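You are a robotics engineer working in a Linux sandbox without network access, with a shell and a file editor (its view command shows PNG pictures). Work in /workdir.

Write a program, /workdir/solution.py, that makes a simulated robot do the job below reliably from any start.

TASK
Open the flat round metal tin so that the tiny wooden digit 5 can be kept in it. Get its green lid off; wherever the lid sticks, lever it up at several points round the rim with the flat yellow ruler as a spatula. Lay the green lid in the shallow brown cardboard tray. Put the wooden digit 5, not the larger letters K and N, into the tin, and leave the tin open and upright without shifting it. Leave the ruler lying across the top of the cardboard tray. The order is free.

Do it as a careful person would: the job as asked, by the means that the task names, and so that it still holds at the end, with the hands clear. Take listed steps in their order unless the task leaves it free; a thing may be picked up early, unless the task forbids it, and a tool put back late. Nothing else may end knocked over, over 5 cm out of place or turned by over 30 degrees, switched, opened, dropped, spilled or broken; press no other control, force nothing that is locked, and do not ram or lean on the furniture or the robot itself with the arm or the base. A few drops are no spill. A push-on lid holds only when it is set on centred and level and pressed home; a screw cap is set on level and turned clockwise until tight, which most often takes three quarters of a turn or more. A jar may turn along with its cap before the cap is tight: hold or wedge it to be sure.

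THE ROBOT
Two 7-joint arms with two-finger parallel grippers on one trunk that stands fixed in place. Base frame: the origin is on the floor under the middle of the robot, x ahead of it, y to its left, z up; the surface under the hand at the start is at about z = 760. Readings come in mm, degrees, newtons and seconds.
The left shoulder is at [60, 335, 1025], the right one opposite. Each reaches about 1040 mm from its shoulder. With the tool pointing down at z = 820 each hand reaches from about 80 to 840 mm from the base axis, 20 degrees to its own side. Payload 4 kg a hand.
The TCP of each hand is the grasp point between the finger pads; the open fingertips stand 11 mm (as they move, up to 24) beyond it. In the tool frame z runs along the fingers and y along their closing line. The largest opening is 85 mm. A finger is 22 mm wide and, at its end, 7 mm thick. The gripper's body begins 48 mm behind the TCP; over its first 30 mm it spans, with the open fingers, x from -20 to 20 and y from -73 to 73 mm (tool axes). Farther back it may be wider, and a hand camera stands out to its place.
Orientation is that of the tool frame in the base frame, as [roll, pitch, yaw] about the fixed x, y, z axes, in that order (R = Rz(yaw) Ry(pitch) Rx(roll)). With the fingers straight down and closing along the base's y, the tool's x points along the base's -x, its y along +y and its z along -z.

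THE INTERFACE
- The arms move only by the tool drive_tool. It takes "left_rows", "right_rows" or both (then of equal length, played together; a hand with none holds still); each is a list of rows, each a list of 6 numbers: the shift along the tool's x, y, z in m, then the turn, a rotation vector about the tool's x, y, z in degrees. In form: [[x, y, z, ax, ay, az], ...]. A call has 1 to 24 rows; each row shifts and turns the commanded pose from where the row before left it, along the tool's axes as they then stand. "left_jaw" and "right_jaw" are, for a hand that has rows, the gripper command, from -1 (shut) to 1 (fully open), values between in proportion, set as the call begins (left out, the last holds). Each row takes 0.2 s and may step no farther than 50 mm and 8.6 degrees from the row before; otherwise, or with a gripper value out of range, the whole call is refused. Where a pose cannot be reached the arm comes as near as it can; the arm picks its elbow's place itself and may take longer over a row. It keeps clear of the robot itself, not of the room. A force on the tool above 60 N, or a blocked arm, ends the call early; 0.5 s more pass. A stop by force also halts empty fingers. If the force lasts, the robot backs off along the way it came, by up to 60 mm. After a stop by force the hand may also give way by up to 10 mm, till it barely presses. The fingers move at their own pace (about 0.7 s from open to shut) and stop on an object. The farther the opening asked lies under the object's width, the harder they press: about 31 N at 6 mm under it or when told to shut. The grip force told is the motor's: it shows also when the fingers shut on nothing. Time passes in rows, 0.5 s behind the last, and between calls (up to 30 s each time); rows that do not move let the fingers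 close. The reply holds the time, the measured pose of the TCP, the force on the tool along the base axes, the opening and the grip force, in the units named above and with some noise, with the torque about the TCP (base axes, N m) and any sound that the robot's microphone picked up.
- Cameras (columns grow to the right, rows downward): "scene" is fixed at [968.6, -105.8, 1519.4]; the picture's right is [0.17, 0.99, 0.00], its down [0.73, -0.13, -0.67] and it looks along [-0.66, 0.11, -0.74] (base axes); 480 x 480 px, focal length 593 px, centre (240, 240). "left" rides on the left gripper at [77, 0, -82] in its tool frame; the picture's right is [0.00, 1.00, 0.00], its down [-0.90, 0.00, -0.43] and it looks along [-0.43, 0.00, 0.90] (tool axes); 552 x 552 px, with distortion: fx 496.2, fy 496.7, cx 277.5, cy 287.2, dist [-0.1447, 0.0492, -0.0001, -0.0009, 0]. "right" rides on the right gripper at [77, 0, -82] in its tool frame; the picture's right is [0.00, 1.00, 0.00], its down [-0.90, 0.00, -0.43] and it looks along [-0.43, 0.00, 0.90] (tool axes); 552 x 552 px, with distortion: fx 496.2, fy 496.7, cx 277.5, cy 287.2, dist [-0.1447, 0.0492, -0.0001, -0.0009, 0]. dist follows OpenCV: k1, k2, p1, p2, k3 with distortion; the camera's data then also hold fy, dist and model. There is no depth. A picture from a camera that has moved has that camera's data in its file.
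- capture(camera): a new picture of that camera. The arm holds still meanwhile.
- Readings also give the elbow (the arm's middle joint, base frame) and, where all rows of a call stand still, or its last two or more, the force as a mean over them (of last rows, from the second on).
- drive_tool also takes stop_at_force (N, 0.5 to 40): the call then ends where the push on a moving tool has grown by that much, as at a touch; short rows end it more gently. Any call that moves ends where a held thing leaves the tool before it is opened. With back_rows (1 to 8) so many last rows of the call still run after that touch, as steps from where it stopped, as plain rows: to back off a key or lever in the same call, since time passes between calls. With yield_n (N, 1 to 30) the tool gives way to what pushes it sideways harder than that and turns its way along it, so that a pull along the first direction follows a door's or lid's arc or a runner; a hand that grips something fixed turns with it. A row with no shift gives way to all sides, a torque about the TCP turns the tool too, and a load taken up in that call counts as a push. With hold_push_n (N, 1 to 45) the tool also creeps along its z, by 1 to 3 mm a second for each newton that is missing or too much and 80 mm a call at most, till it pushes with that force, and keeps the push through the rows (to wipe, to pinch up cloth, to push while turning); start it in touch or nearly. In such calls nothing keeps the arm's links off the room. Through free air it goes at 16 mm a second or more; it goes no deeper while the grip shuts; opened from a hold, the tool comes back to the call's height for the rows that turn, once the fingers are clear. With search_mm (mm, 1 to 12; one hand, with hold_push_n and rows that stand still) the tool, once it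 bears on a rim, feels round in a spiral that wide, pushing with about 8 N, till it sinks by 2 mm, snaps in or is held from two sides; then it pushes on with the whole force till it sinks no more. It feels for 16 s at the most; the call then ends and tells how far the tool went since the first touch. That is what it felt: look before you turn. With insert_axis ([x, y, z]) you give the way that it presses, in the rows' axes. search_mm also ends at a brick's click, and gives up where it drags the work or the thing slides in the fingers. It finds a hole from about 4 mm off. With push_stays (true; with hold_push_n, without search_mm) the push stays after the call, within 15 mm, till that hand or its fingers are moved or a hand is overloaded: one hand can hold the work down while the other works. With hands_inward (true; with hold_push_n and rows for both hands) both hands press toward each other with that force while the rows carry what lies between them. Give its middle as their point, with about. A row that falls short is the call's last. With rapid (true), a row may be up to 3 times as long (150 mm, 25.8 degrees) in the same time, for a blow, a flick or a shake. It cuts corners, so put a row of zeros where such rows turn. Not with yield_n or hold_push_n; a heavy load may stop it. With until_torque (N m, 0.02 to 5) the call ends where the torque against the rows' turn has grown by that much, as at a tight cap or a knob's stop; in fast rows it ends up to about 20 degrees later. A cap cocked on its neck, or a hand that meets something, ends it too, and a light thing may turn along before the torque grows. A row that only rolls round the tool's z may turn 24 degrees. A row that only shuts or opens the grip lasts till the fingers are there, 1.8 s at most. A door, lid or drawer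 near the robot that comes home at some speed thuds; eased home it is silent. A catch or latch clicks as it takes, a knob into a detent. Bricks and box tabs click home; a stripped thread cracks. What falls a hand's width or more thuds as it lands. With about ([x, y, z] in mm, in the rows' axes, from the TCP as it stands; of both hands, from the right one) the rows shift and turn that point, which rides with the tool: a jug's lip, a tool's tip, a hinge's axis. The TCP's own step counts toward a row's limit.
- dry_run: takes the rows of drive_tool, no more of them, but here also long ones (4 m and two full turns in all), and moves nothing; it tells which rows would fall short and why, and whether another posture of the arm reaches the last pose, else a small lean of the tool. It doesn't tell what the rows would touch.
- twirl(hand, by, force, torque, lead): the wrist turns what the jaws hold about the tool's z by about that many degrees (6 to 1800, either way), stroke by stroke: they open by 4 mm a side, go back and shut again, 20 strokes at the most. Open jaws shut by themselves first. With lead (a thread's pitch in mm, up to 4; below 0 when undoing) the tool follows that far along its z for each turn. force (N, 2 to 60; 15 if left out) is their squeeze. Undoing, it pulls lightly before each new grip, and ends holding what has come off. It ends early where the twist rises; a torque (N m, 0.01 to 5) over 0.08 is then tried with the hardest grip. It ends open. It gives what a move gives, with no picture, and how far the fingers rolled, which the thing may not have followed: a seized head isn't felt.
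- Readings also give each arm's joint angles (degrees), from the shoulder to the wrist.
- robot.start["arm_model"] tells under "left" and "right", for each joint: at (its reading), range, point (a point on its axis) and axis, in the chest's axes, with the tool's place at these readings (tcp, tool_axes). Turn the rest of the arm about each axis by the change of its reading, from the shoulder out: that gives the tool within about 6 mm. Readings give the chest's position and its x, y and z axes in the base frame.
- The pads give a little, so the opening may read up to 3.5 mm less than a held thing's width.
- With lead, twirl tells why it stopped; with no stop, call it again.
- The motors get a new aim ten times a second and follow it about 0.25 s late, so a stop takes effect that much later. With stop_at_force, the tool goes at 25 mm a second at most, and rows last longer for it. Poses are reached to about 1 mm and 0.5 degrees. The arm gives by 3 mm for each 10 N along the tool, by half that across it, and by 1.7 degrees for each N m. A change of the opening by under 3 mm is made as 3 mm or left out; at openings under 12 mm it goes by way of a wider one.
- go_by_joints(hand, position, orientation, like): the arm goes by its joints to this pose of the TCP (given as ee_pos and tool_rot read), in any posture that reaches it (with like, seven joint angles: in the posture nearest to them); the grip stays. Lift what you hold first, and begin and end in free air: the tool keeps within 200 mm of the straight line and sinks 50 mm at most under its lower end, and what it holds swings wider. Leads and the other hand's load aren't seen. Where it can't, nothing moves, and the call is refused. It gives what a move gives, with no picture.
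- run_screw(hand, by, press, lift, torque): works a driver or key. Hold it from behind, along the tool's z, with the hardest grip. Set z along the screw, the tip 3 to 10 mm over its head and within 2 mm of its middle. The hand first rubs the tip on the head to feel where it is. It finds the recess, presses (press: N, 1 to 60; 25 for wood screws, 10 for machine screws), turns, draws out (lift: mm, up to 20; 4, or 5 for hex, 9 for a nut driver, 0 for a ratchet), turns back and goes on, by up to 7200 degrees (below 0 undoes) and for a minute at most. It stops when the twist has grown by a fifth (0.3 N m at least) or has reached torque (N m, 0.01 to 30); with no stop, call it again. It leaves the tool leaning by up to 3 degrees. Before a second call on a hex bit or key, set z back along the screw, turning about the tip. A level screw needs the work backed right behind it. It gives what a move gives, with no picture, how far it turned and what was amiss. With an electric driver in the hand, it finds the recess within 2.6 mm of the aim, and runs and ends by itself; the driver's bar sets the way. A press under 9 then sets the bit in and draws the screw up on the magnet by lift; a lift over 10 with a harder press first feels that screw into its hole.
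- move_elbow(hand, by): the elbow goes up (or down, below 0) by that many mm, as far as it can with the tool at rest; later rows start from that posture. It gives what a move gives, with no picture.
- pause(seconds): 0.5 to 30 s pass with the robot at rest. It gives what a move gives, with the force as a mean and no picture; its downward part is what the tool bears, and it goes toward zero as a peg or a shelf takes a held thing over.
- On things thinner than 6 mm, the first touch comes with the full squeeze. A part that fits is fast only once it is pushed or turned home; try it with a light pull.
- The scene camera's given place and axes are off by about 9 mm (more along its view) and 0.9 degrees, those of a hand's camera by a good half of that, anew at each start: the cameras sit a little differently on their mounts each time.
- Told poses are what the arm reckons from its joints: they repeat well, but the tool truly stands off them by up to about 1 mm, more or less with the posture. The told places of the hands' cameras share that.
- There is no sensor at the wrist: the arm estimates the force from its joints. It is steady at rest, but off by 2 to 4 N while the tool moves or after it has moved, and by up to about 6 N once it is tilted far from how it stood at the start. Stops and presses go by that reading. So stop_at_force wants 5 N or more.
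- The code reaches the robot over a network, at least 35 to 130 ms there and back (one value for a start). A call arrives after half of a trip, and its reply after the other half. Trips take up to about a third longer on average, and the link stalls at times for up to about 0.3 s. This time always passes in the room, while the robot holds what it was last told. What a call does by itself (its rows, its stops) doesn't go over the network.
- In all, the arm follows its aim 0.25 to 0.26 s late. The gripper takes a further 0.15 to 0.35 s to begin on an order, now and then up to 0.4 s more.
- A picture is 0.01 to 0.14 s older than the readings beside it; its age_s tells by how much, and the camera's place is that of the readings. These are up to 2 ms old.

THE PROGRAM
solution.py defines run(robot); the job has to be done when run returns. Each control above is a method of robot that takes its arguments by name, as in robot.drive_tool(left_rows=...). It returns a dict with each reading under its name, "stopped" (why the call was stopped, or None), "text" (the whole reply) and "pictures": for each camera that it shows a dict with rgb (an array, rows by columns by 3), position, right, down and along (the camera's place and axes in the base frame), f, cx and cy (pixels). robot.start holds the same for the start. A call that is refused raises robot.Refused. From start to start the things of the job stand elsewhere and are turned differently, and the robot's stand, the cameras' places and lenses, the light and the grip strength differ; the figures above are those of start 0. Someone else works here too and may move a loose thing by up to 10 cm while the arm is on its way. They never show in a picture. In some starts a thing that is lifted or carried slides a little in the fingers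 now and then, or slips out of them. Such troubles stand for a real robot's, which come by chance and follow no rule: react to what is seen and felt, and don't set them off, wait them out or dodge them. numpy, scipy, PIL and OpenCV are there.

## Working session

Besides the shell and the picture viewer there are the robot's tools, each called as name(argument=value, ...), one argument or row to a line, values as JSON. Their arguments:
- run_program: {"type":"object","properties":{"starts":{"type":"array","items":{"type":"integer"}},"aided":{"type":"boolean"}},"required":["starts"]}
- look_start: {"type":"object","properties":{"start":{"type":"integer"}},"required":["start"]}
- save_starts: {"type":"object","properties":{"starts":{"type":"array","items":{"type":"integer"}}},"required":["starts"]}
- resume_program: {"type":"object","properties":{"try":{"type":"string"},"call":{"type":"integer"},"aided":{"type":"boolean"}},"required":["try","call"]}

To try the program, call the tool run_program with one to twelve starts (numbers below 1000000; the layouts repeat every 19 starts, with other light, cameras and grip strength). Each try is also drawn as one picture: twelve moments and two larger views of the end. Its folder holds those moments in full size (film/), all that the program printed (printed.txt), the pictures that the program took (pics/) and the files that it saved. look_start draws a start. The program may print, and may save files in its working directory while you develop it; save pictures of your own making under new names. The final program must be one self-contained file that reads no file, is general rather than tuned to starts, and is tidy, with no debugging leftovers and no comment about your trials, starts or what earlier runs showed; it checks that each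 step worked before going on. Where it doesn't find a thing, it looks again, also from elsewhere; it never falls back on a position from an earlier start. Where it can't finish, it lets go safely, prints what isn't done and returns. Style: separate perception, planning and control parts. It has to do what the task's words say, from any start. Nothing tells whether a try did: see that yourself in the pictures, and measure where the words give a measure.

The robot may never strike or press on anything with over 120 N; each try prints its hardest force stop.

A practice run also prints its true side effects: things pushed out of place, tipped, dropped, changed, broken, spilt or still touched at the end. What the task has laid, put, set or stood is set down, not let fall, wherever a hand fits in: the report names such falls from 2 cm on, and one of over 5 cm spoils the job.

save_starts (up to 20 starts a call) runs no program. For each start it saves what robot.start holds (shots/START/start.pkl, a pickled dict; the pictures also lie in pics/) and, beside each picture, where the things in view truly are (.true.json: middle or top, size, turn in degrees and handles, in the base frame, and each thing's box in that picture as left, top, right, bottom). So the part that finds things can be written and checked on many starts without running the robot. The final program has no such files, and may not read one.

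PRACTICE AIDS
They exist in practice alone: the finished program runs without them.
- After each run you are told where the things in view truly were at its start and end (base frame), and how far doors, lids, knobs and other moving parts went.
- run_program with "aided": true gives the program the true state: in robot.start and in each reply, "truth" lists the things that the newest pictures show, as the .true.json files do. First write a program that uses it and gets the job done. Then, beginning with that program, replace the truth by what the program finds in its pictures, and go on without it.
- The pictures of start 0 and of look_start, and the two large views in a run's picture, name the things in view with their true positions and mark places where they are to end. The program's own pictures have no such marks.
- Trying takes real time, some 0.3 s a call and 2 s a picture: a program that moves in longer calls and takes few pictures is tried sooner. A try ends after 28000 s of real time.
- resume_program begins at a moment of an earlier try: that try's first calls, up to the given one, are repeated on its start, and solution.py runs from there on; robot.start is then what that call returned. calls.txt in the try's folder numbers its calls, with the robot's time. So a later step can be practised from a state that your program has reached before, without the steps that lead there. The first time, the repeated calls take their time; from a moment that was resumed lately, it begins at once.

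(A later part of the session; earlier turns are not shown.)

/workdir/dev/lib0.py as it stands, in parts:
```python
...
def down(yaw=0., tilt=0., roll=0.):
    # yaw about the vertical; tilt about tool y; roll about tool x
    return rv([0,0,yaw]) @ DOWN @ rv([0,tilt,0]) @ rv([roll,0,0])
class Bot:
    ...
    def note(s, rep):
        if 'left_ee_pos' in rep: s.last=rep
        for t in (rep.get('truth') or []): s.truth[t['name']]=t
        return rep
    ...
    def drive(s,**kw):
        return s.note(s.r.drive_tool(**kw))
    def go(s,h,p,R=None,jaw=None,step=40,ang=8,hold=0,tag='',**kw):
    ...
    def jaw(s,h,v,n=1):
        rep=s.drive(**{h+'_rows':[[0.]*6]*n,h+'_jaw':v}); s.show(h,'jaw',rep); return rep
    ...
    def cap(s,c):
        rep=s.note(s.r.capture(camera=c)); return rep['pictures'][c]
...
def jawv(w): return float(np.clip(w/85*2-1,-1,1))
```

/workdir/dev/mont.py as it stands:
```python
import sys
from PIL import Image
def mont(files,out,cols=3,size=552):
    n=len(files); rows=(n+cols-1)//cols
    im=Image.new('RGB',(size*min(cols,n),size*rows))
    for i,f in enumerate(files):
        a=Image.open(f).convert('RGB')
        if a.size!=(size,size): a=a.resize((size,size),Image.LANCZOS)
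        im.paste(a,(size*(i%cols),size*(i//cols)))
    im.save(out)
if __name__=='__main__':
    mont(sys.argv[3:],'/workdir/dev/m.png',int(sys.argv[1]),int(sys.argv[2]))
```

run_program(
  starts=[1,2,3,4,5,6],
  aided=true,
)

```text
start 1: the program ran to its end; ended at 14 s after 11 calls; force stops 0; side effects: none; picture: runs/003_start1/film.png
truly, at the start (base frame, mm): tin lid middle [520.0, 0.0, 775.0], turned 90.0 degrees; carton lid top [414.0, -225.0, 764.0], turned 92.0 degrees; wooden digit five middle [589.0, -144.0, 761.0], turned 157.0 degrees; needle tin middle [520.0, 0.0, 768.0], turned 90.0 degrees; ruler middle [392.0, 218.0, 761.0], turned 133.0 degrees; box lid middle [414.0, -225.0, 772.0], turned 92.0 degrees; slotted base middle [620.0, 90.0, 763.0], turned 94.0 degrees; napkin holder middle [665.0, 325.0, 797.0], turned 93.0 degrees; wooden letter n middle [630.0, -295.0, 761.0], turned 65.0 degrees; engraved panel middle [658.0, -73.0, 761.0], turned 96.0 degrees; wooden letter k middle [650.0, -330.0, 761.0], turned 110.0 degrees; napkin holder middle [742.0, 323.0, 797.0], turned 89.0 degrees; plain panel middle [648.0, -197.0, 761.0], turned 85.0 degrees; varnish bottle middle [857.0, 220.0, 820.0], turned 152.0 degrees; bottle cap middle [850.0, 309.0, 768.0], turned 90.0 degrees
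truly, at the end (base frame, mm): tin lid middle [522.0, 0.0, 775.0], turned 90.0 degrees; carton lid top [414.0, -225.0, 764.0], turned 92.0 degrees; wooden digit five middle [589.0, -144.0, 761.0], turned 157.0 degrees; needle tin middle [521.0, 0.0, 768.0], turned 90.0 degrees; ruler middle [392.0, 218.0, 761.0], turned 133.0 degrees; box lid middle [414.0, -225.0, 772.0], turned 92.0 degrees; slotted base middle [620.0, 90.0, 763.0], turned 94.0 degrees; engraved panel middle [658.0, -73.0, 761.0], turned 96.0 degrees; plain panel middle [648.0, -197.0, 761.0], turned 85.0 degrees; wooden letter n middle [630.0, -295.0, 761.0], turned 65.0 degrees; wooden letter k middle [650.0, -330.0, 761.0], turned 110.0 degrees; scorched panel middle [849.0, -166.0, 761.0], turned 102.0 degrees
[519.2, 0.4, 790.8] [0.0, 0.2, -0.8] 66.5 26.0 None []
[519.2, 0.2, 794.1] [-1.7, 0.0, -1.6] 66.5 26.2 None []
[519.3, 0.2, 797.2] [-0.1, 0.6, -0.5] 66.5 25.9 None []
[([520.0, 0.0, 784.0], 0), ([520.0, 0.0, 768.0], 0)]

start 2: the program ran to its end; ended at 17 s after 11 calls; force stops 0; side effects: none; picture: runs/003_start2/film.png
truly, at the start (base frame, mm): tin lid middle [470.0, 50.0, 775.0], turned 90.0 degrees; carton lid top [423.0, -192.0, 764.0], turned -56.0 degrees; wooden digit five middle [514.0, 208.0, 761.0], turned 119.0 degrees; needle tin middle [470.0, 50.0, 768.0], turned 90.0 degrees; ruler middle [355.0, 211.0, 761.0], turned -70.0 degrees; box lid middle [423.0, -192.0, 772.0], turned -56.0 degrees; wooden letter n middle [580.0, -245.0, 761.0], turned 65.0 degrees; plain panel middle [598.0, -147.0, 761.0], turned 85.0 degrees; wooden letter k middle [600.0, -280.0, 761.0], turned 110.0 degrees; slotted base middle [570.0, 140.0, 763.0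], turned 94.0 degrees; napkin holder middle [615.0, 375.0, 797.0], turned 93.0 degrees; napkin holder middle [692.0, 373.0, 797.0], turned 89.0 degrees; engraved panel middle [608.0, -23.0, 761.0], turned 96.0 degrees; napkin holder middle [628.0, 500.0, 797.0], turned 86.0 degrees; varnish bottle middle [807.0, 270.0, 820.0], turned 152.0 degrees; sanding block middle [800.0, -270.0, 775.0], turned 170.0 degrees
truly, at the end (base frame, mm): tin lid middle [470.0, 51.0, 775.0], turned 90.0 degrees; carton lid top [423.0, -192.0, 764.0], turned -56.0 degrees; wooden digit five middle [514.0, 208.0, 761.0], turned 119.0 degrees; needle tin middle [470.0, 51.0, 768.0], turned 90.0 degrees; ruler middle [355.0, 211.0, 761.0], turned -70.0 degrees; box lid middle [423.0, -192.0, 772.0], turned -56.0 degrees; slotted base middle [570.0, 140.0, 763.0], turned 94.0 degrees; engraved panel middle [608.0, -23.0, 761.0], turned 96.0 degrees; plain panel middle [598.0, -147.0, 761.0], turned 85.0 degrees; wooden letter n middle [580.0, -245.0, 761.0], turned 65.0 degrees; wooden letter k middle [600.0, -280.0, 761.0], turned 110.0 degrees; scorched panel middle [799.0, -116.0, 761.0], turned 102.0 degrees; sanding block middle [800.0, -270.0, 775.0], turned 170.0 degrees
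[469.0, 49.8, 790.0] [-1.1, -2.9, -0.6] 66.2 36.7 None []
[469.4, 49.3, 793.4] [-0.9, -1.1, -1.5] 66.2 36.3 None []
[469.3, 49.2, 796.4] [-0.4, -0.4, -0.4] 66.2 35.9 None []
[([469.0, 49.0, 784.0], 0), ([469.0, 50.0, 768.0], 0)]

start 3: the program ran to its end; ended at 17 s after 11 calls; force stops 0; side effects: none; picture: runs/003_start3/film.png
truly, at the start (base frame, mm): tin lid middle [520.0, 50.0, 775.0], turned 90.0 degrees; carton lid top [456.0, -112.0, 764.0], turned -28.0 degrees; wooden digit five middle [394.0, 209.0, 761.0], turned 99.0 degrees; needle tin middle [520.0, 50.0, 768.0], turned 90.0 degrees; ruler middle [427.0, 145.0, 761.0], turned 174.0 degrees; box lid middle [456.0, -112.0, 772.0], turned -28.0 degrees; slotted base middle [620.0, 140.0, 763.0], turned 94.0 degrees; napkin holder middle [665.0, 375.0, 797.0], turned 93.0 degrees; napkin holder middle [742.0, 373.0, 797.0], turned 89.0 degrees; plain panel middle [648.0, -147.0, 761.0], turned 85.0 degrees; wooden letter n middle [630.0, -245.0, 761.0], turned 65.0 degrees; engraved panel middle [658.0, -23.0, 761.0], turned 96.0 degrees; napkin holder middle [678.0, 500.0, 797.0], turned 86.0 degrees; wooden letter k middle [650.0, -280.0, 761.0], turned 110.0 degrees; varnish bottle middle [857.0, 270.0, 820.0], turned 152.0 degrees; napkin holder middle [785.0, 480.0, 798.0], turned 84.0 degrees
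truly, at the end (base frame, mm): tin lid middle [520.0, 47.0, 775.0], turned 94.0 degrees; carton lid top [456.0, -112.0, 764.0], turned -28.0 degrees; wooden digit five middle [394.0, 209.0, 761.0], turned 99.0 degrees; needle tin middle [520.0, 47.0, 768.0], turned 91.0 degrees; ruler middle [427.0, 145.0, 761.0], turned 174.0 degrees; box lid middle [456.0, -112.0, 772.0], turned -28.0 degrees; slotted base middle [620.0, 140.0, 763.0], turned 94.0 degrees; engraved panel middle [658.0, -23.0, 761.0], turned 96.0 degrees; plain panel middle [648.0, -147.0, 761.0], turned 85.0 degrees; wooden letter n middle [630.0, -245.0, 761.0], turned 65.0 degrees; wooden letter k middle [650.0, -280.0, 761.0], turned 110.0 degrees; scorched panel middle [849.0, -116.0, 761.0], turned 102.0 degrees
[520.2, 51.0, 790.6] [-2.3, 1.1, -0.3] 66.3 38.0 None []
[520.4, 50.8, 794.0] [-1.9, -0.5, -2.1] 66.3 37.6 None []
[520.1, 51.2, 797.6] [-0.8, -0.6, -0.5] 66.3 37.7 None []
[([520.0, 51.0, 784.0], 0), ([520.0, 51.0, 768.0], 0)]

start 4: the program ran to its end; ended at 15 s after 11 calls; force stops 0; side effects: none; picture: runs/003_start4/film.png
truly, at the start (base frame, mm): tin lid middle [520.0, 0.0, 775.0], turned 90.0 degrees; carton lid top [454.0, -265.0, 764.0], turned 90.0 degrees; wooden digit five middle [506.0, 211.0, 761.0], turned 12.0 degrees; needle tin middle [520.0, 0.0, 768.0], turned 90.0 degrees; ruler middle [338.0, 62.0, 761.0], turned -84.0 degrees; box lid middle [454.0, -265.0, 772.0], turned 90.0 degrees; slotted base middle [620.0, 90.0, 763.0], turned 94.0 degrees; napkin holder middle [665.0, 325.0, 797.0], turned 93.0 degrees; wooden letter n middle [630.0, -295.0, 761.0], turned 65.0 degrees; plain panel middle [648.0, -197.0, 761.0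], turned 85.0 degrees; wooden letter k middle [650.0, -330.0, 761.0], turned 110.0 degrees; napkin holder middle [742.0, 323.0, 797.0], turned 89.0 degrees; engraved panel middle [658.0, -73.0, 761.0], turned 96.0 degrees; napkin holder middle [678.0, 450.0, 797.0], turned 86.0 degrees; varnish bottle middle [857.0, 220.0, 820.0], turned 152.0 degrees; napkin holder middle [785.0, 430.0, 798.0], turned 84.0 degrees
truly, at the end (base frame, mm): tin lid middle [520.0, 0.0, 775.0], turned 90.0 degrees; carton lid top [454.0, -265.0, 764.0], turned 90.0 degrees; wooden digit five middle [506.0, 211.0, 761.0], turned 12.0 degrees; needle tin middle [520.0, 0.0, 768.0], turned 90.0 degrees; ruler middle [338.0, 62.0, 761.0], turned -84.0 degrees; box lid middle [454.0, -265.0, 772.0], turned 90.0 degrees; slotted base middle [620.0, 90.0, 763.0], turned 94.0 degrees; engraved panel middle [658.0, -73.0, 761.0], turned 96.0 degrees; plain panel middle [648.0, -197.0, 761.0], turned 85.0 degrees; wooden letter n middle [630.0, -295.0, 761.0], turned 65.0 degrees; wooden letter k middle [650.0, -330.0, 761.0], turned 110.0 degrees; napkin holder middle [665.0, 325.0, 797.0], turned 93.0 degrees; scorched panel middle [849.0, -166.0, 761.0], turned 102.0 degrees
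[520.5, 0.3, 790.8] [0.4, 0.3, -2.5] 66.5 40.3 None []
[520.5, 0.4, 794.1] [1.3, -1.5, -1.5] 66.5 39.9 None []
[520.4, 0.4, 797.0] [0.1, -0.8, -2.4] 66.5 40.4 None []
[([520.0, 0.0, 784.0], 0), ([520.0, 0.0, 768.0], 0)]

start 5: the program ran to its end; ended at 14 s after 11 calls; force stops 0; side effects: none; picture: runs/003_start5/film.png
truly, at the start (base frame, mm): tin lid middle [520.0, 50.0, 775.0], turned 90.0 degrees; carton lid top [439.0, -220.0, 764.0], turned -26.0 degrees; wooden digit five middle [582.0, -63.0, 761.0], turned -51.0 degrees; needle tin middle [520.0, 50.0, 768.0], turned 90.0 degrees; ruler middle [333.0, 75.0, 761.0], turned 82.0 degrees; box lid middle [439.0, -220.0, 772.0], turned -26.0 degrees; slotted base middle [620.0, 140.0, 763.0], turned 94.0 degrees; engraved panel middle [658.0, -23.0, 761.0], turned 96.0 degrees; napkin holder middle [665.0, 375.0, 797.0], turned 93.0 degrees; napkin holder middle [742.0, 373.0, 797.0], turned 89.0 degrees; wooden letter n middle [630.0, -245.0, 761.0], turned 65.0 degrees; plain panel middle [648.0, -147.0, 761.0], turned 85.0 degrees; varnish bottle middle [857.0, 270.0, 820.0], turned 152.0 degrees; wooden letter k middle [650.0, -280.0, 761.0], turned 110.0 degrees; napkin holder middle [678.0, 500.0, 797.0], turned 86.0 degrees
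truly, at the end (base frame, mm): tin lid middle [520.0, 50.0, 775.0], turned 90.0 degrees; carton lid top [439.0, -220.0, 764.0], turned -26.0 degrees; needle tin middle [520.0, 50.0, 768.0], turned 90.0 degrees; ruler middle [333.0, 75.0, 761.0], turned 82.0 degrees; box lid middle [439.0, -220.0, 772.0], turned -26.0 degrees; slotted base middle [620.0, 140.0, 763.0], turned 94.0 degrees; engraved panel middle [658.0, -23.0, 761.0], turned 96.0 degrees; plain panel middle [648.0, -147.0, 761.0], turned 85.0 degrees; wooden letter n middle [630.0, -245.0, 761.0], turned 65.0 degrees; wooden letter k middle [650.0, -280.0, 761.0], turned 110.0 degrees; scorched panel middle [849.0, -116.0, 761.0], turned 102.0 degrees; varnish bottle middle [857.0, 270.0, 820.0], turned 152.0 degrees
[520.5, 50.0, 791.9] [0.0, 1.6, -1.2] 66.2 26.3 None []
[520.4, 50.2, 795.1] [0.2, 1.1, -1.6] 66.2 27.0 None []
[520.2, 50.0, 797.8] [0.3, 0.8, -0.9] 66.2 26.5 None []
[([520.0, 50.0, 785.0], 0), ([520.0, 50.0, 768.0], 0)]

start 6: the program ran to its end; ended at 16 s after 11 calls; force stops 0; side effects: none; picture: runs/003_start6/film.png
truly, at the start (base frame, mm): tin lid middle [470.0, 100.0, 775.0], turned 90.0 degrees; carton lid top [367.0, -164.0, 764.0], turned 62.0 degrees; wooden digit five middle [239.0, 58.0, 761.0], turned -13.0 degrees; needle tin middle [470.0, 100.0, 768.0], turned 90.0 degrees; ruler middle [291.0, 282.0, 761.0], turned -66.0 degrees; box lid middle [367.0, -164.0, 772.0], turned 62.0 degrees; napkin holder middle [615.0, 425.0, 797.0], turned 93.0 degrees; plain panel middle [598.0, -97.0, 761.0], turned 85.0 degrees; wooden letter n middle [580.0, -195.0, 761.0], turned 65.0 degrees; slotted base middle [570.0, 190.0, 763.0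], turned 94.0 degrees; napkin holder middle [692.0, 423.0, 797.0], turned 89.0 degrees; wooden letter k middle [600.0, -230.0, 761.0], turned 110.0 degrees; engraved panel middle [608.0, 27.0, 761.0], turned 96.0 degrees; napkin holder middle [628.0, 550.0, 797.0], turned 86.0 degrees; varnish bottle middle [807.0, 320.0, 820.0], turned 152.0 degrees; napkin holder middle [735.0, 529.0, 798.0], turned 84.0 degrees
truly, at the end (base frame, mm): tin lid middle [471.0, 98.0, 775.0], turned 90.0 degrees; carton lid top [367.0, -164.0, 764.0], turned 62.0 degrees; wooden digit five middle [239.0, 58.0, 761.0], turned -13.0 degrees; needle tin middle [471.0, 98.0, 768.0], turned 90.0 degrees; box lid middle [367.0, -164.0, 772.0], turned 62.0 degrees; slotted base middle [570.0, 190.0, 763.0], turned 94.0 degrees; engraved panel middle [608.0, 27.0, 761.0], turned 96.0 degrees; plain panel middle [598.0, -97.0, 761.0], turned 85.0 degrees; wooden letter k middle [600.0, -230.0, 761.0], turned 110.0 degrees; wooden letter n middle [580.0, -195.0, 761.0], turned 65.0 degrees; napkin holder middle [615.0, 425.0, 797.0], turned 93.0 degrees; scorched panel middle [799.0, -67.0, 761.0], turned 102.0 degrees; sanding block middle [800.0, -220.0, 775.0], turned 170.0 degrees
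[469.5, 99.4, 790.4] [-1.0, -0.2, -0.6] 66.2 33.1 None []
[469.4, 99.3, 793.3] [-0.5, -0.1, -0.6] 66.2 33.3 None []
[469.0, 99.3, 796.6] [-0.3, -0.3, -1.0] 66.2 32.9 None []
[([470.0, 98.0, 784.0], 0), ([470.0, 99.0, 768.0], 0)]
```

```bash
cd /workdir; python3 dev/mont.py 3 400 $(ls runs/003_start*/pics/0*_left.png | grep -v 000_)
```

```text
(no output)
```

View /workdir/dev/m.png

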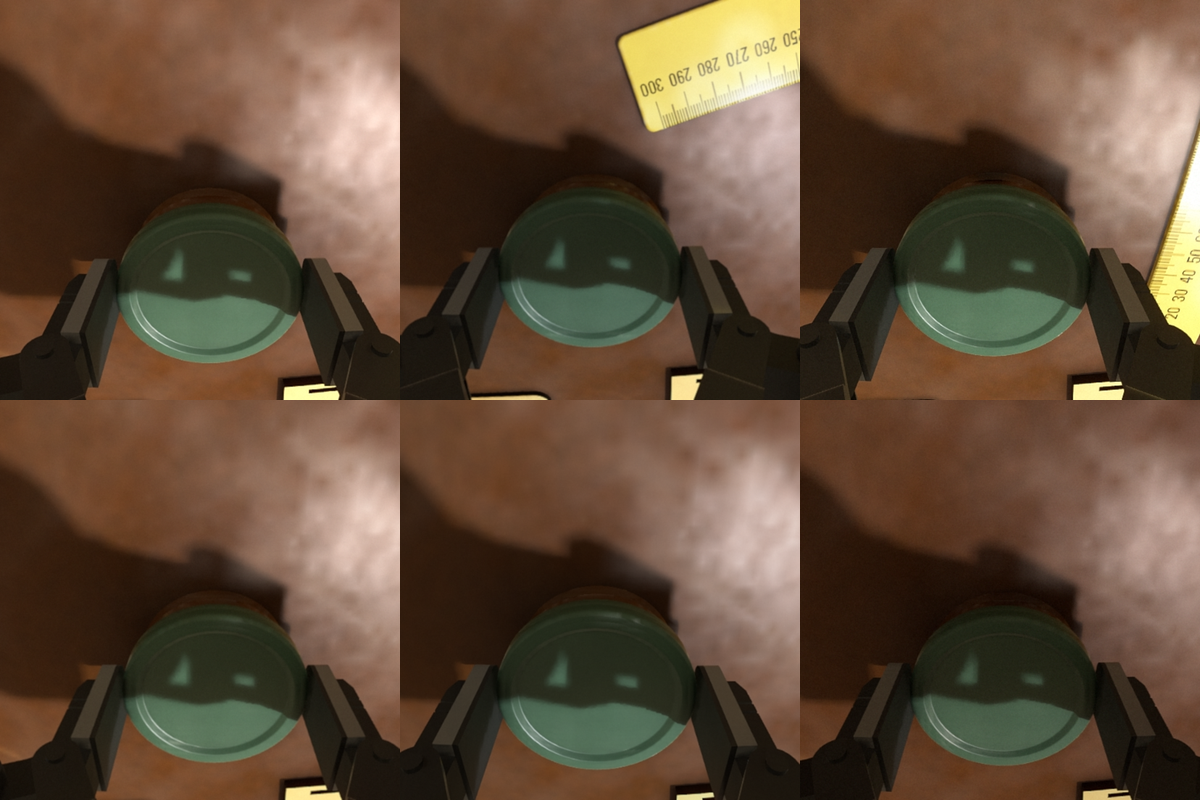

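run_program(
  starts=[7,8,9,10,11,12,13,14,15,16,17,18],
  aided=true,
)

```text
start 7: the program ran to its end; ended at 16 s after 11 calls; force stops 0; side effects: none; picture: runs/004_start7/film.png
truly, at the start (base frame, mm): tin lid middle [520.0, 100.0, 775.0], turned 90.0 degrees; carton lid top [438.0, -161.0, 764.0], turned -55.0 degrees; wooden digit five middle [288.0, -60.0, 761.0], turned -4.0 degrees; needle tin middle [520.0, 100.0, 768.0], turned 90.0 degrees; ruler middle [410.0, 262.0, 761.0], turned 25.0 degrees; box lid middle [438.0, -161.0, 772.0], turned -55.0 degrees; napkin holder middle [665.0, 425.0, 797.0], turned 93.0 degrees; slotted base middle [620.0, 190.0, 763.0], turned 94.0 degrees; wooden letter n middle [630.0, -195.0, 761.0], turned 65.0 degrees; napkin holder middle [742.0, 423.0, 797.0], turned 89.0 degrees; wooden letter k middle [650.0, -230.0, 761.0], turned 110.0 degrees; plain panel middle [648.0, -97.0, 761.0], turned 85.0 degrees; napkin holder middle [678.0, 550.0, 797.0], turned 86.0 degrees; varnish bottle middle [857.0, 320.0, 820.0], turned 152.0 degrees; engraved panel middle [658.0, 27.0, 761.0], turned 96.0 degrees; napkin holder middle [785.0, 529.0, 798.0], turned 84.0 degrees
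truly, at the end (base frame, mm): tin lid middle [520.0, 100.0, 775.0], turned 90.0 degrees; carton lid top [438.0, -161.0, 764.0], turned -55.0 degrees; wooden digit five middle [288.0, -60.0, 761.0], turned -4.0 degrees; needle tin middle [520.0, 100.0, 768.0], turned 90.0 degrees; ruler middle [410.0, 262.0, 761.0], turned 25.0 degrees; box lid middle [438.0, -161.0, 772.0], turned -55.0 degrees; slotted base middle [620.0, 190.0, 763.0], turned 94.0 degrees; engraved panel middle [658.0, 27.0, 761.0], turned 96.0 degrees; plain panel middle [648.0, -97.0, 761.0], turned 85.0 degrees; wooden letter k middle [650.0, -230.0, 761.0], turned 110.0 degrees; wooden letter n middle [630.0, -195.0, 761.0], turned 65.0 degrees; scorched panel middle [849.0, -67.0, 761.0], turned 102.0 degrees; varnish bottle middle [857.0, 320.0, 820.0], turned 152.0 degrees
[520.6, 99.7, 791.2] [-0.4, 0.4, -1.7] 66.3 33.6 None []
[520.5, 99.5, 793.9] [-0.3, 0.3, -2.0] 66.3 34.7 None []
[520.6, 99.7, 796.9] [0.9, 0.4, -1.9] 66.3 34.0 None []
[([520.0, 100.0, 785.0], 0), ([520.0, 100.0, 768.0], 0)]

start 8: the program ran to its end; ended at 15 s after 11 calls; force stops 0; side effects: none; picture: runs/004_start8/film.png
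truly, at the start (base frame, mm): tin lid middle [470.0, 0.0, 775.0], turned 90.0 degrees; carton lid top [444.0, -254.0, 764.0], turned 78.0 degrees; wooden digit five middle [299.0, 166.0, 761.0], turned -159.0 degrees; needle tin middle [470.0, 0.0, 768.0], turned 90.0 degrees; ruler middle [378.0, 60.0, 761.0], turned 100.0 degrees; box lid middle [444.0, -254.0, 772.0], turned 78.0 degrees; napkin holder middle [615.0, 325.0, 797.0], turned 93.0 degrees; slotted base middle [570.0, 90.0, 763.0], turned 94.0 degrees; napkin holder middle [692.0, 323.0, 797.0], turned 89.0 degrees; napkin holder middle [628.0, 450.0, 797.0], turned 86.0 degrees; plain panel middle [598.0, -197.0, 761.0], turned 85.0 degrees; varnish bottle middle [807.0, 220.0, 820.0], turned 152.0 degrees; wooden letter n middle [580.0, -295.0, 761.0], turned 65.0 degrees; engraved panel middle [608.0, -73.0, 761.0], turned 96.0 degrees; wooden letter k middle [600.0, -330.0, 761.0], turned 110.0 degrees; bottle cap middle [800.0, 309.0, 768.0], turned 90.0 degrees
truly, at the end (base frame, mm): tin lid middle [470.0, 1.0, 775.0], turned 90.0 degrees; carton lid top [444.0, -254.0, 764.0], turned 78.0 degrees; wooden digit five middle [299.0, 166.0, 761.0], turned -159.0 degrees; needle tin middle [470.0, 1.0, 768.0], turned 90.0 degrees; ruler middle [378.0, 60.0, 761.0], turned 100.0 degrees; box lid middle [444.0, -254.0, 772.0], turned 78.0 degrees; slotted base middle [570.0, 90.0, 763.0], turned 94.0 degrees; engraved panel middle [608.0, -73.0, 761.0], turned 96.0 degrees; plain panel middle [598.0, -197.0, 761.0], turned 85.0 degrees; wooden letter n middle [580.0, -295.0, 761.0], turned 65.0 degrees; wooden letter k middle [600.0, -330.0, 761.0], turned 110.0 degrees; napkin holder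 middle [615.0, 325.0, 797.0], turned 93.0 degrees; scorched panel middle [799.0, -166.0, 761.0], turned 102.0 degrees; sanding block middle [800.0, -320.0, 775.0], turned 170.0 degrees
[469.6, 0.4, 792.4] [-1.0, -0.5, 0.7] 66.4 39.4 None []
[470.3, 0.4, 795.5] [0.8, -0.3, -1.2] 66.4 39.3 None []
[469.8, -0.4, 798.4] [-0.2, -0.8, -1.1] 66.4 39.1 None []
[([470.0, 0.0, 784.0], 0), ([470.0, 0.0, 768.0], 0)]

start 9: the program ran to its end; ended at 13 s after 11 calls; force stops 0; side effects: none; picture: runs/004_start9/film.png
truly, at the start (base frame, mm): tin lid middle [470.0, 0.0, 775.0], turned 90.0 degrees; carton lid top [374.0, -195.0, 764.0], turned -44.0 degrees; wooden digit five middle [534.0, -165.0, 761.0], turned -111.0 degrees; needle tin middle [470.0, 0.0, 768.0], turned 90.0 degrees; ruler middle [289.0, 107.0, 761.0], turned -99.0 degrees; box lid middle [374.0, -195.0, 772.0], turned -44.0 degrees; wooden letter n middle [580.0, -295.0, 761.0], turned 65.0 degrees; slotted base middle [570.0, 90.0, 763.0], turned 94.0 degrees; wooden letter k middle [600.0, -330.0, 761.0], turned 110.0 degrees; plain panel middle [598.0, -197.0, 761.0], turned 85.0 degrees; engraved panel middle [608.0, -73.0, 761.0], turned 96.0 degrees; napkin holder middle [615.0, 325.0, 797.0], turned 93.0 degrees; napkin holder middle [692.0, 323.0, 797.0], turned 89.0 degrees
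truly, at the end (base frame, mm): tin lid middle [470.0, 0.0, 775.0], turned 89.0 degrees; carton lid top [374.0, -195.0, 764.0], turned -44.0 degrees; wooden digit five middle [534.0, -165.0, 761.0], turned -111.0 degrees; needle tin middle [470.0, 0.0, 768.0], turned 90.0 degrees; ruler middle [289.0, 107.0, 761.0], turned -99.0 degrees; box lid middle [374.0, -195.0, 772.0], turned -44.0 degrees; slotted base middle [570.0, 90.0, 763.0], turned 94.0 degrees; engraved panel middle [608.0, -73.0, 761.0], turned 96.0 degrees; plain panel middle [598.0, -197.0, 761.0], turned 85.0 degrees; wooden letter n middle [580.0, -295.0, 761.0], turned 65.0 degrees; wooden letter k middle [600.0, -330.0, 761.0], turned 110.0 degrees; scorched panel middle [799.0, -166.0, 761.0], turned 102.0 degrees; sanding block middle [800.0, -320.0, 775.0], turned 170.0 degrees
[470.0, 0.0, 790.6] [-1.0, 1.2, -0.5] 66.4 21.4 None []
[470.2, -0.2, 793.7] [1.0, 0.9, -0.5] 66.4 21.7 None []
[470.1, -0.3, 797.4] [0.5, 2.0, -1.3] 66.4 21.4 None []
[([470.0, 0.0, 784.0], 0), ([470.0, 0.0, 768.0], 0)]

start 10: the program ran to its end; ended at 15 s after 11 calls; force stops 0; side effects: none; picture: runs/004_start10/film.png
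truly, at the start (base frame, mm): tin lid middle [520.0, 0.0, 775.0], turned 90.0 degrees; carton lid top [494.0, -205.0, 764.0], turned 66.0 degrees; wooden digit five middle [418.0, 90.0, 761.0], turned -67.0 degrees; needle tin middle [520.0, 0.0, 768.0], turned 90.0 degrees; ruler middle [353.0, 45.0, 761.0], turned 85.0 degrees; box lid middle [494.0, -205.0, 772.0], turned 66.0 degrees; napkin holder middle [665.0, 325.0, 797.0], turned 93.0 degrees; wooden letter n middle [630.0, -295.0, 761.0], turned 65.0 degrees; plain panel middle [648.0, -197.0, 761.0], turned 85.0 degrees; slotted base middle [620.0, 90.0, 763.0], turned 94.0 degrees; wooden letter k middle [650.0, -330.0, 761.0], turned 110.0 degrees; engraved panel middle [658.0, -73.0, 761.0], turned 96.0 degrees; napkin holder middle [742.0, 323.0, 797.0], turned 89.0 degrees; napkin holder middle [678.0, 450.0, 797.0], turned 86.0 degrees; varnish bottle middle [857.0, 220.0, 820.0], turned 152.0 degrees; napkin holder middle [785.0, 430.0, 798.0], turned 84.0 degrees
truly, at the end (base frame, mm): tin lid middle [520.0, 0.0, 775.0], turned 91.0 degrees; carton lid top [494.0, -205.0, 764.0], turned 66.0 degrees; needle tin middle [521.0, 0.0, 768.0], turned 90.0 degrees; ruler middle [353.0, 45.0, 761.0], turned 85.0 degrees; box lid middle [494.0, -205.0, 772.0], turned 66.0 degrees; slotted base middle [620.0, 90.0, 763.0], turned 94.0 degrees; engraved panel middle [658.0, -73.0, 761.0], turned 96.0 degrees; plain panel middle [648.0, -197.0, 761.0], turned 85.0 degrees; wooden letter n middle [630.0, -295.0, 761.0], turned 65.0 degrees; wooden letter k middle [650.0, -330.0, 761.0], turned 110.0 degrees; napkin holder middle [665.0, 325.0, 797.0], turned 93.0 degrees; scorched panel middle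 [849.0, -166.0, 761.0], turned 102.0 degrees
[519.6, 0.0, 791.1] [0.0, 1.7, -0.6] 66.3 22.3 None []
[519.6, 0.2, 794.0] [0.1, 1.9, -1.1] 66.3 22.3 None []
[519.5, 0.1, 796.8] [-0.4, 2.1, -0.9] 66.3 22.8 None []
[([520.0, 0.0, 784.0], 0), ([520.0, 0.0, 768.0], 0)]

start 11: the program ran to its end; ended at 17 s after 11 calls; force stops 0; side effects: none; picture: runs/004_start11/film.png
truly, at the start (base frame, mm): tin lid middle [570.0, 0.0, 775.0], turned 90.0 degrees; carton lid top [521.0, -203.0, 764.0], turned 65.0 degrees; wooden digit five middle [485.0, 43.0, 761.0], turned -83.0 degrees; needle tin middle [570.0, 0.0, 768.0], turned 90.0 degrees; ruler middle [470.0, 242.0, 761.0], turned 93.0 degrees; box lid middle [521.0, -203.0, 772.0], turned 65.0 degrees; slotted base middle [670.0, 90.0, 763.0], turned 94.0 degrees; wooden letter n middle [680.0, -295.0, 761.0], turned 65.0 degrees; napkin holder middle [715.0, 325.0, 797.0], turned 93.0 degrees; plain panel middle [698.0, -197.0, 761.0], turned 85.0 degrees; wooden letter k middle [700.0, -330.0, 761.0], turned 110.0 degrees; engraved panel middle [708.0, -73.0, 761.0], turned 96.0 degrees; napkin holder middle [792.0, 323.0, 797.0], turned 89.0 degrees; napkin holder middle [728.0, 450.0, 797.0], turned 86.0 degrees; varnish bottle middle [907.0, 220.0, 820.0], turned 152.0 degrees
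truly, at the end (base frame, mm): tin lid middle [571.0, 0.0, 775.0], turned 90.0 degrees; carton lid top [521.0, -203.0, 764.0], turned 65.0 degrees; wooden digit five middle [485.0, 43.0, 761.0], turned -83.0 degrees; needle tin middle [571.0, 0.0, 768.0], turned 87.0 degrees; ruler middle [470.0, 242.0, 761.0], turned 93.0 degrees; box lid middle [521.0, -203.0, 772.0], turned 65.0 degrees; slotted base middle [670.0, 90.0, 763.0], turned 94.0 degrees; engraved panel middle [708.0, -73.0, 761.0], turned 96.0 degrees; plain panel middle [698.0, -197.0, 761.0], turned 85.0 degrees; wooden letter n middle [680.0, -295.0, 761.0], turned 65.0 degrees; wooden letter k middle [700.0, -330.0, 761.0], turned 110.0 degrees; napkin holder middle [715.0, 325.0, 797.0], turned 93.0 degrees; scorched panel middle [899.0, -166.0, 761.0], turned 102.0 degrees; napkin holder middle [792.0, 323.0, 797.0], turned 89.0 degrees
[569.5, -0.8, 789.8] [0.0, -0.2, -0.5] 66.4 29.3 None []
[569.5, -0.7, 792.7] [-0.1, -0.8, -0.2] 66.4 29.3 None []
[569.2, -0.7, 795.6] [-0.1, 0.0, -0.3] 66.4 29.4 None []
[([570.0, -1.0, 784.0], 0), ([570.0, -1.0, 768.0], 0)]

start 12: the program ran to its end; ended at 16 s after 11 calls; force stops 0; side effects: none; picture: runs/004_start12/film.png
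truly, at the start (base frame, mm): tin lid middle [570.0, 100.0, 775.0], turned 90.0 degrees; carton lid top [496.0, -109.0, 764.0], turned 102.0 degrees; wooden digit five middle [613.0, 43.0, 761.0], turned -119.0 degrees; needle tin middle [570.0, 100.0, 768.0], turned 90.0 degrees; ruler middle [412.0, 196.0, 761.0], turned -79.0 degrees; box lid middle [496.0, -109.0, 772.0], turned 102.0 degrees; wooden letter n middle [680.0, -195.0, 761.0], turned 65.0 degrees; wooden letter k middle [700.0, -230.0, 761.0], turned 110.0 degrees; plain panel middle [698.0, -97.0, 761.0], turned 85.0 degrees; slotted base middle [670.0, 190.0, 763.0], turned 94.0 degrees; engraved panel middle [708.0, 27.0, 761.0], turned 96.0 degrees; napkin holder middle [715.0, 425.0, 797.0], turned 93.0 degrees
truly, at the end (base frame, mm): tin lid middle [570.0, 100.0, 775.0], turned 81.0 degrees; carton lid top [496.0, -109.0, 764.0], turned 102.0 degrees; wooden digit five middle [613.0, 43.0, 761.0], turned -119.0 degrees; needle tin middle [570.0, 100.0, 768.0], turned 90.0 degrees; ruler middle [412.0, 196.0, 761.0], turned -79.0 degrees; box lid middle [496.0, -109.0, 772.0], turned 102.0 degrees; slotted base middle [670.0, 190.0, 763.0], turned 94.0 degrees; engraved panel middle [708.0, 27.0, 761.0], turned 96.0 degrees; plain panel middle [698.0, -97.0, 761.0], turned 85.0 degrees; wooden letter n middle [680.0, -195.0, 761.0], turned 65.0 degrees; wooden letter k middle [700.0, -230.0, 761.0], turned 110.0 degrees; napkin holder middle [715.0, 425.0, 797.0], turned 93.0 degrees; scorched panel middle [899.0, -66.0, 761.0], turned 102.0 degrees; napkin holder middle [792.0, 423.0, 797.0], turned 89.0 degrees
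[570.1, 99.4, 790.8] [-0.4, -0.6, 0.5] 66.4 31.3 None []
[569.6, 99.6, 793.7] [-0.5, -0.3, 0.6] 66.4 31.1 None []
[569.6, 99.5, 796.7] [-1.0, -0.3, 1.2] 66.4 31.2 None []
[([570.0, 100.0, 785.0], 0), ([570.0, 100.0, 768.0], 0)]

start 13: the program ran to its end; ended at 15 s after 11 calls; force stops 0; side effects: none; picture: runs/004_start13/film.png
truly, at the start (base frame, mm): tin lid middle [570.0, 0.0, 775.0], turned 90.0 degrees; carton lid top [509.0, -191.0, 764.0], turned -83.0 degrees; wooden digit five middle [477.0, 128.0, 761.0], turned -35.0 degrees; needle tin middle [570.0, 0.0, 768.0], turned 90.0 degrees; ruler middle [379.0, 17.0, 761.0], turned -82.0 degrees; box lid middle [509.0, -191.0, 772.0], turned -83.0 degrees; napkin holder middle [715.0, 325.0, 797.0], turned 93.0 degrees; slotted base middle [670.0, 90.0, 763.0], turned 94.0 degrees; wooden letter n middle [680.0, -295.0, 761.0], turned 65.0 degrees; plain panel middle [698.0, -197.0, 761.0], turned 85.0 degrees; wooden letter k middle [700.0, -330.0, 761.0], turned 110.0 degrees; napkin holder middle [792.0, 323.0, 797.0], turned 89.0 degrees; napkin holder middle [728.0, 450.0, 797.0], turned 86.0 degrees; engraved panel middle [708.0, -73.0, 761.0], turned 96.0 degrees
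truly, at the end (base frame, mm): tin lid middle [569.0, 0.0, 775.0], turned 90.0 degrees; carton lid top [509.0, -191.0, 764.0], turned -83.0 degrees; wooden digit five middle [477.0, 128.0, 761.0], turned -35.0 degrees; needle tin middle [569.0, 0.0, 768.0], turned 90.0 degrees; ruler middle [379.0, 17.0, 761.0], turned -82.0 degrees; box lid middle [509.0, -191.0, 772.0], turned -83.0 degrees; slotted base middle [670.0, 90.0, 763.0], turned 94.0 degrees; engraved panel middle [708.0, -73.0, 761.0], turned 96.0 degrees; plain panel middle [698.0, -197.0, 761.0], turned 85.0 degrees; wooden letter n middle [680.0, -295.0, 761.0], turned 65.0 degrees; wooden letter k middle [700.0, -330.0, 761.0], turned 110.0 degrees; napkin holder middle [715.0, 325.0, 797.0], turned 93.0 degrees; scorched panel middle [899.0, -166.0, 761.0], turned 102.0 degrees
[570.6, 0.3, 791.8] [-2.8, -0.4, -1.0] 66.5 20.1 None []
[570.7, 0.2, 794.0] [-2.1, 0.2, -0.8] 66.5 19.5 None []
[570.4, 0.6, 797.3] [-1.6, 0.3, -0.1] 66.5 19.5 None []
[([570.0, 1.0, 784.0], 0), ([570.0, 0.0, 768.0], 0)]

start 14: the program ran to its end; ended at 16 s after 11 calls; force stops 0; side effects: none; picture: runs/004_start14/film.png
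truly, at the start (base frame, mm): tin lid middle [520.0, 0.0, 775.0], turned 90.0 degrees; carton lid top [464.0, -263.0, 764.0], turned 53.0 degrees; wooden digit five middle [430.0, 128.0, 761.0], turned -164.0 degrees; needle tin middle [520.0, 0.0, 768.0], turned 90.0 degrees; ruler middle [352.0, 183.0, 761.0], turned -109.0 degrees; box lid middle [464.0, -263.0, 772.0], turned 53.0 degrees; wooden letter n middle [630.0, -295.0, 761.0], turned 65.0 degrees; wooden letter k middle [650.0, -330.0, 761.0], turned 110.0 degrees; plain panel middle [648.0, -197.0, 761.0], turned 85.0 degrees; slotted base middle [620.0, 90.0, 763.0], turned 94.0 degrees; engraved panel middle [658.0, -73.0, 761.0], turned 96.0 degrees; napkin holder middle [665.0, 325.0, 797.0], turned 93.0 degrees
truly, at the end (base frame, mm): tin lid middle [520.0, 0.0, 775.0], turned 90.0 degrees; carton lid top [464.0, -263.0, 764.0], turned 53.0 degrees; wooden digit five middle [430.0, 128.0, 761.0], turned -164.0 degrees; needle tin middle [520.0, 0.0, 768.0], turned 90.0 degrees; ruler middle [352.0, 183.0, 761.0], turned -109.0 degrees; box lid middle [464.0, -263.0, 772.0], turned 53.0 degrees; slotted base middle [620.0, 90.0, 763.0], turned 94.0 degrees; engraved panel middle [658.0, -73.0, 761.0], turned 96.0 degrees; plain panel middle [648.0, -197.0, 761.0], turned 85.0 degrees; wooden letter n middle [630.0, -295.0, 761.0], turned 65.0 degrees; wooden letter k middle [650.0, -330.0, 761.0], turned 110.0 degrees; scorched panel middle [849.0, -166.0, 761.0], turned 102.0 degrees
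[519.8, -0.8, 790.1] [-0.7, -1.6, 0.5] 66.4 26.5 None []
[519.6, -0.6, 793.4] [-1.9, -1.6, -0.5] 66.4 26.5 None []
[519.7, -0.4, 796.3] [-1.3, -2.3, -0.3] 66.4 26.5 None []
[([520.0, -1.0, 784.0], 0), ([519.0, 0.0, 768.0], 0)]

start 15: the program ran to its end; ended at 15 s after 11 calls; force stops 0; side effects: none; picture: runs/004_start15/film.png
truly, at the start (base frame, mm): tin lid middle [520.0, 50.0, 775.0], turned 90.0 degrees; carton lid top [446.0, -204.0, 764.0], turned -94.0 degrees; wooden digit five middle [575.0, 189.0, 761.0], turned 80.0 degrees; needle tin middle [520.0, 50.0, 768.0], turned 90.0 degrees; ruler middle [337.0, 251.0, 761.0], turned -77.0 degrees; box lid middle [446.0, -204.0, 772.0], turned -94.0 degrees; wooden letter n middle [630.0, -245.0, 761.0], turned 65.0 degrees; plain panel middle [648.0, -147.0, 761.0], turned 85.0 degrees; wooden letter k middle [650.0, -280.0, 761.0], turned 110.0 degrees; slotted base middle [620.0, 140.0, 763.0], turned 94.0 degrees; engraved panel middle [658.0, -23.0, 761.0], turned 96.0 degrees; napkin holder middle [665.0, 375.0, 797.0], turned 93.0 degrees; napkin holder middle [742.0, 373.0, 797.0], turned 89.0 degrees; napkin holder middle [678.0, 500.0, 797.0], turned 86.0 degrees; sanding block middle [850.0, -270.0, 775.0], turned 170.0 degrees; scorched panel middle [849.0, -117.0, 761.0], turned 102.0 degrees
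truly, at the end (base frame, mm): tin lid middle [522.0, 50.0, 778.0], turned 90.0 degrees; carton lid top [446.0, -204.0, 764.0], turned -94.0 degrees; wooden digit five middle [575.0, 189.0, 761.0], turned 80.0 degrees; needle tin middle [520.0, 50.0, 768.0], turned 90.0 degrees; ruler middle [337.0, 251.0, 761.0], turned -77.0 degrees; box lid middle [446.0, -204.0, 772.0], turned -94.0 degrees; slotted base middle [620.0, 140.0, 763.0], turned 94.0 degrees; engraved panel middle [658.0, -23.0, 761.0], turned 96.0 degrees; plain panel middle [648.0, -147.0, 761.0], turned 85.0 degrees; wooden letter n middle [630.0, -245.0, 761.0], turned 65.0 degrees; wooden letter k middle [650.0, -280.0, 761.0], turned 110.0 degrees; scorched panel middle [849.0, -117.0, 761.0], turned 102.0 degrees
[519.5, 49.5, 792.0] [-0.3, 1.1, -0.2] 66.4 39.6 None []
[519.5, 49.3, 794.8] [-0.3, 1.8, -0.4] 66.4 39.4 None []
[519.2, 49.8, 798.0] [-0.9, 1.6, -0.4] 66.4 39.3 None []
[([520.0, 50.0, 785.0], 0), ([520.0, 50.0, 768.0], 0)]

start 16: the program ran to its end; ended at 15 s after 11 calls; force stops 0; side effects: none; picture: runs/004_start16/film.png
truly, at the start (base frame, mm): tin lid middle [470.0, 50.0, 775.0], turned 90.0 degrees; carton lid top [420.0, -170.0, 764.0], turned 90.0 degrees; wooden digit five middle [473.0, -12.0, 761.0], turned -83.0 degrees; needle tin middle [470.0, 50.0, 768.0], turned 90.0 degrees; ruler middle [386.0, 293.0, 761.0], turned -54.0 degrees; box lid middle [420.0, -170.0, 772.0], turned 90.0 degrees; wooden letter n middle [580.0, -245.0, 761.0], turned 65.0 degrees; wooden letter k middle [600.0, -280.0, 761.0], turned 110.0 degrees; plain panel middle [598.0, -147.0, 761.0], turned 85.0 degrees; napkin holder middle [615.0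, 375.0, 797.0], turned 93.0 degrees; slotted base middle [570.0, 140.0, 763.0], turned 94.0 degrees; napkin holder middle [692.0, 373.0, 797.0], turned 89.0 degrees; engraved panel middle [608.0, -23.0, 761.0], turned 96.0 degrees; napkin holder middle [628.0, 500.0, 797.0], turned 86.0 degrees; sanding block middle [800.0, -270.0, 775.0], turned 170.0 degrees; varnish bottle middle [807.0, 270.0, 820.0], turned 152.0 degrees
truly, at the end (base frame, mm): tin lid middle [471.0, 50.0, 775.0], turned 90.0 degrees; carton lid top [420.0, -170.0, 764.0], turned 90.0 degrees; wooden digit five middle [473.0, -12.0, 761.0], turned -83.0 degrees; needle tin middle [471.0, 50.0, 768.0], turned 90.0 degrees; ruler middle [386.0, 293.0, 761.0], turned -54.0 degrees; box lid middle [420.0, -170.0, 772.0], turned 90.0 degrees; slotted base middle [570.0, 140.0, 763.0], turned 94.0 degrees; engraved panel middle [608.0, -23.0, 761.0], turned 96.0 degrees; plain panel middle [598.0, -147.0, 761.0], turned 85.0 degrees; wooden letter n middle [580.0, -245.0, 761.0], turned 65.0 degrees; wooden letter k middle [600.0, -280.0, 761.0], turned 110.0 degrees; napkin holder middle [615.0, 375.0, 797.0], turned 93.0 degrees; scorched panel middle [799.0, -116.0, 761.0], turned 102.0 degrees; napkin holder middle [692.0, 373.0, 797.0], turned 89.0 degrees; sanding block middle [800.0, -270.0, 775.0], turned 170.0 degrees
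[469.5, 50.3, 792.0] [1.7, 1.2, -2.1] 66.4 22.9 None []
[470.0, 50.5, 794.5] [0.2, 0.6, -1.3] 66.4 22.6 None []
[469.5, 50.6, 797.8] [0.6, 1.0, -1.9] 66.4 22.4 None []
[([470.0, 51.0, 784.0], 0), ([470.0, 50.0, 768.0], 0)]

start 17: the program ran to its end; ended at 16 s after 11 calls; force stops 0; side effects: none; picture: runs/004_start17/film.png
truly, at the start (base frame, mm): tin lid middle [520.0, 0.0, 775.0], turned 90.0 degrees; carton lid top [411.0, -197.0, 764.0], turned 80.0 degrees; wooden digit five middle [444.0, 55.0, 761.0], turned 52.0 degrees; needle tin middle [520.0, 0.0, 768.0], turned 90.0 degrees; ruler middle [370.0, 174.0, 761.0], turned -94.0 degrees; box lid middle [411.0, -197.0, 772.0], turned 80.0 degrees; wooden letter n middle [630.0, -295.0, 761.0], turned 65.0 degrees; plain panel middle [648.0, -197.0, 761.0], turned 85.0 degrees; wooden letter k middle [650.0, -330.0, 761.0], turned 110.0 degrees; slotted base middle [620.0, 90.0, 763.0], turned 94.0 degrees; engraved panel middle [658.0, -73.0, 761.0], turned 96.0 degrees; napkin holder middle [665.0, 325.0, 797.0], turned 93.0 degrees; napkin holder middle [742.0, 323.0, 797.0], turned 89.0 degrees; sanding block middle [850.0, -320.0, 775.0], turned 170.0 degrees
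truly, at the end (base frame, mm): tin lid middle [519.0, 0.0, 775.0], turned 90.0 degrees; carton lid top [411.0, -197.0, 764.0], turned 80.0 degrees; wooden digit five middle [444.0, 55.0, 761.0], turned 52.0 degrees; needle tin middle [519.0, 0.0, 768.0], turned 90.0 degrees; ruler middle [370.0, 174.0, 761.0], turned -94.0 degrees; box lid middle [411.0, -197.0, 772.0], turned 80.0 degrees; slotted base middle [620.0, 90.0, 763.0], turned 94.0 degrees; engraved panel middle [658.0, -73.0, 761.0], turned 96.0 degrees; plain panel middle [648.0, -197.0, 761.0], turned 85.0 degrees; wooden letter n middle [630.0, -295.0, 761.0], turned 65.0 degrees; wooden letter k middle [650.0, -330.0, 761.0], turned 110.0 degrees; napkin holder middle [665.0, 325.0, 797.0], turned 93.0 degrees; scorched panel middle [849.0, -166.0, 761.0], turned 102.0 degrees
[520.7, -0.1, 790.8] [-2.1, -0.3, -0.5] 66.3 27.7 None []
[520.6, 0.0, 793.7] [-1.0, 0.2, -0.3] 66.3 28.1 None []
[520.8, -0.8, 796.7] [-2.5, 0.1, -1.3] 66.3 28.2 None []
[([520.0, -1.0, 785.0], 0), ([520.0, -1.0, 768.0], 0)]

start 18: the program ran to its end; ended at 15 s after 11 calls; force stops 0; side effects: none; picture: runs/004_start18/film.png
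truly, at the start (base frame, mm): tin lid middle [470.0, 0.0, 775.0], turned 90.0 degrees; carton lid top [413.0, -193.0, 764.0], turned 98.0 degrees; wooden digit five middle [395.0, 237.0, 761.0], turned -122.0 degrees; needle tin middle [470.0, 0.0, 768.0], turned 90.0 degrees; ruler middle [286.0, 129.0, 761.0], turned 82.0 degrees; box lid middle [413.0, -193.0, 772.0], turned 98.0 degrees; plain panel middle [598.0, -197.0, 761.0], turned 85.0 degrees; wooden letter n middle [580.0, -295.0, 761.0], turned 65.0 degrees; slotted base middle [570.0, 90.0, 763.0], turned 94.0 degrees; engraved panel middle [608.0, -73.0, 761.0], turned 96.0 degrees; wooden letter k middle [600.0, -330.0, 761.0], turned 110.0 degrees; napkin holder middle [615.0, 325.0, 797.0], turned 93.0 degrees; napkin holder middle [692.0, 323.0, 797.0], turned 89.0 degrees; varnish bottle middle [807.0, 220.0, 820.0], turned 152.0 degrees; scorched panel middle [799.0, -167.0, 761.0], turned 102.0 degrees; napkin holder middle [628.0, 450.0, 797.0], turned 86.0 degrees
truly, at the end (base frame, mm): tin lid middle [469.0, 0.0, 775.0], turned 90.0 degrees; carton lid top [413.0, -193.0, 764.0], turned 98.0 degrees; wooden digit five middle [395.0, 237.0, 761.0], turned -122.0 degrees; needle tin middle [469.0, 0.0, 768.0], turned 90.0 degrees; ruler middle [286.0, 129.0, 761.0], turned 82.0 degrees; box lid middle [413.0, -193.0, 772.0], turned 98.0 degrees; slotted base middle [570.0, 90.0, 763.0], turned 94.0 degrees; engraved panel middle [608.0, -73.0, 761.0], turned 96.0 degrees; plain panel middle [598.0, -197.0, 761.0], turned 85.0 degrees; wooden letter n middle [580.0, -295.0, 761.0], turned 65.0 degrees; wooden letter k middle [600.0, -330.0, 761.0], turned 110.0 degrees; napkin holder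 middle [615.0, 325.0, 797.0], turned 93.0 degrees; scorched panel middle [799.0, -167.0, 761.0], turned 102.0 degrees; napkin holder middle [692.0, 323.0, 797.0], turned 89.0 degrees; sanding block middle [800.0, -320.0, 775.0], turned 170.0 degrees
[470.8, 0.2, 791.0] [-0.8, -0.1, 0.2] 66.4 33.4 None []
[470.4, 0.4, 794.2] [-0.7, -0.4, -0.3] 66.4 33.5 None []
[470.3, 0.4, 797.6] [-0.5, -0.7, -0.8] 66.4 33.9 None []
[([470.0, 1.0, 784.0], 0), ([470.0, 0.0, 768.0], 0)]
```

```bash
cd /workdir; cat > dev/e3.py <<'E'
def run(robot):
    b=Bot(robot)
    def show(h,tag,rep):
        extra=[l for l in rep['text'].split('\n') if not l.startswith(('t:','left','right','chest','truth'))]
        print(f"{tag:6s} t={rep['t']:.1f} p={rep[h+'_ee_pos']} r={rep[h+'_tool_rot']} F={rep[h+'_ft_force']} w={rep[h+'_width']} g={rep[h+'_grasp_force']} stop={rep['stopped']}", extra if extra else '')
    b.show=lambda *a:None
    c=np.array(b.truth['tin lid']['centre'])
    b.go('right',[350,-430,1000])
    b.go('left',[480,170,800],down(0),hold=2)
    for w in (85,72,66,55,42,34,24,18,14,8,0):
        b.jaw('left',jawv(w),1)
        b.go('left',[480,170,790],down(0),hold=2)
        f0=b.last['left_ft_force'][2]
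        rep=b.drive(left_rows=[[0,0,0.001,0,0,0]]*24,stop_at_force=6)
        show('left',f'touch{w}',rep)
        rep=b.note(robot.pause(seconds=0.5)); print('      rest',rep['left_ee_pos'],rep['left_ft_force'][2]-f0, 'z0',rep['left_ee_pos'][2]-760)
        rep=b.drive(left_rows=[[0,0,-0.010,0,0,0]]+[[0]*6]*2); print('      up10',rep['left_ee_pos'],rep['left_ft_force'][2]-f0)
    b.go('left',[480,170,860],down(0),jaw=1,hold=2)
    b.go('left',[c[0],c[1],860],down(0),hold=2)
    b.go('left',[c[0],c[1],788],down(0),step=15,hold=2)
    b.jaw('left',jawv(58),3)
    b.go('left',[c[0],c[1],820],down(0),step=5)
    b.go('left',[480,170,820],down(0),hold=2)
    rep=b.drive(left_rows=[[0,0,0.002,0,0,0]]*24,stop_at_force=6);show('left','setlid',rep)
    b.jaw('left',jawv(76),3)
    b.go('left',[480,170,860],down(0),hold=2)
    b.go('left',[c[0],c[1],860],down(0),hold=2,jaw=1);b.cap('left')
    b.go('left',[c[0]+20,c[1],810],down(0),hold=2,jaw=1);b.cap('left')
    b.go('left',[c[0],c[1],860],down(90),hold=2,jaw=1)
    b.go('left',[c[0],c[1]-60,810],down(90,-45),hold=2,jaw=1);b.cap('left')
    b.go('left',[c[0],c[1],900],down(90),hold=2,jaw=1);b.cap('left')
E
cat dev/lib0.py dev/e3.py > solution.py
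```

```text
(no output)
```

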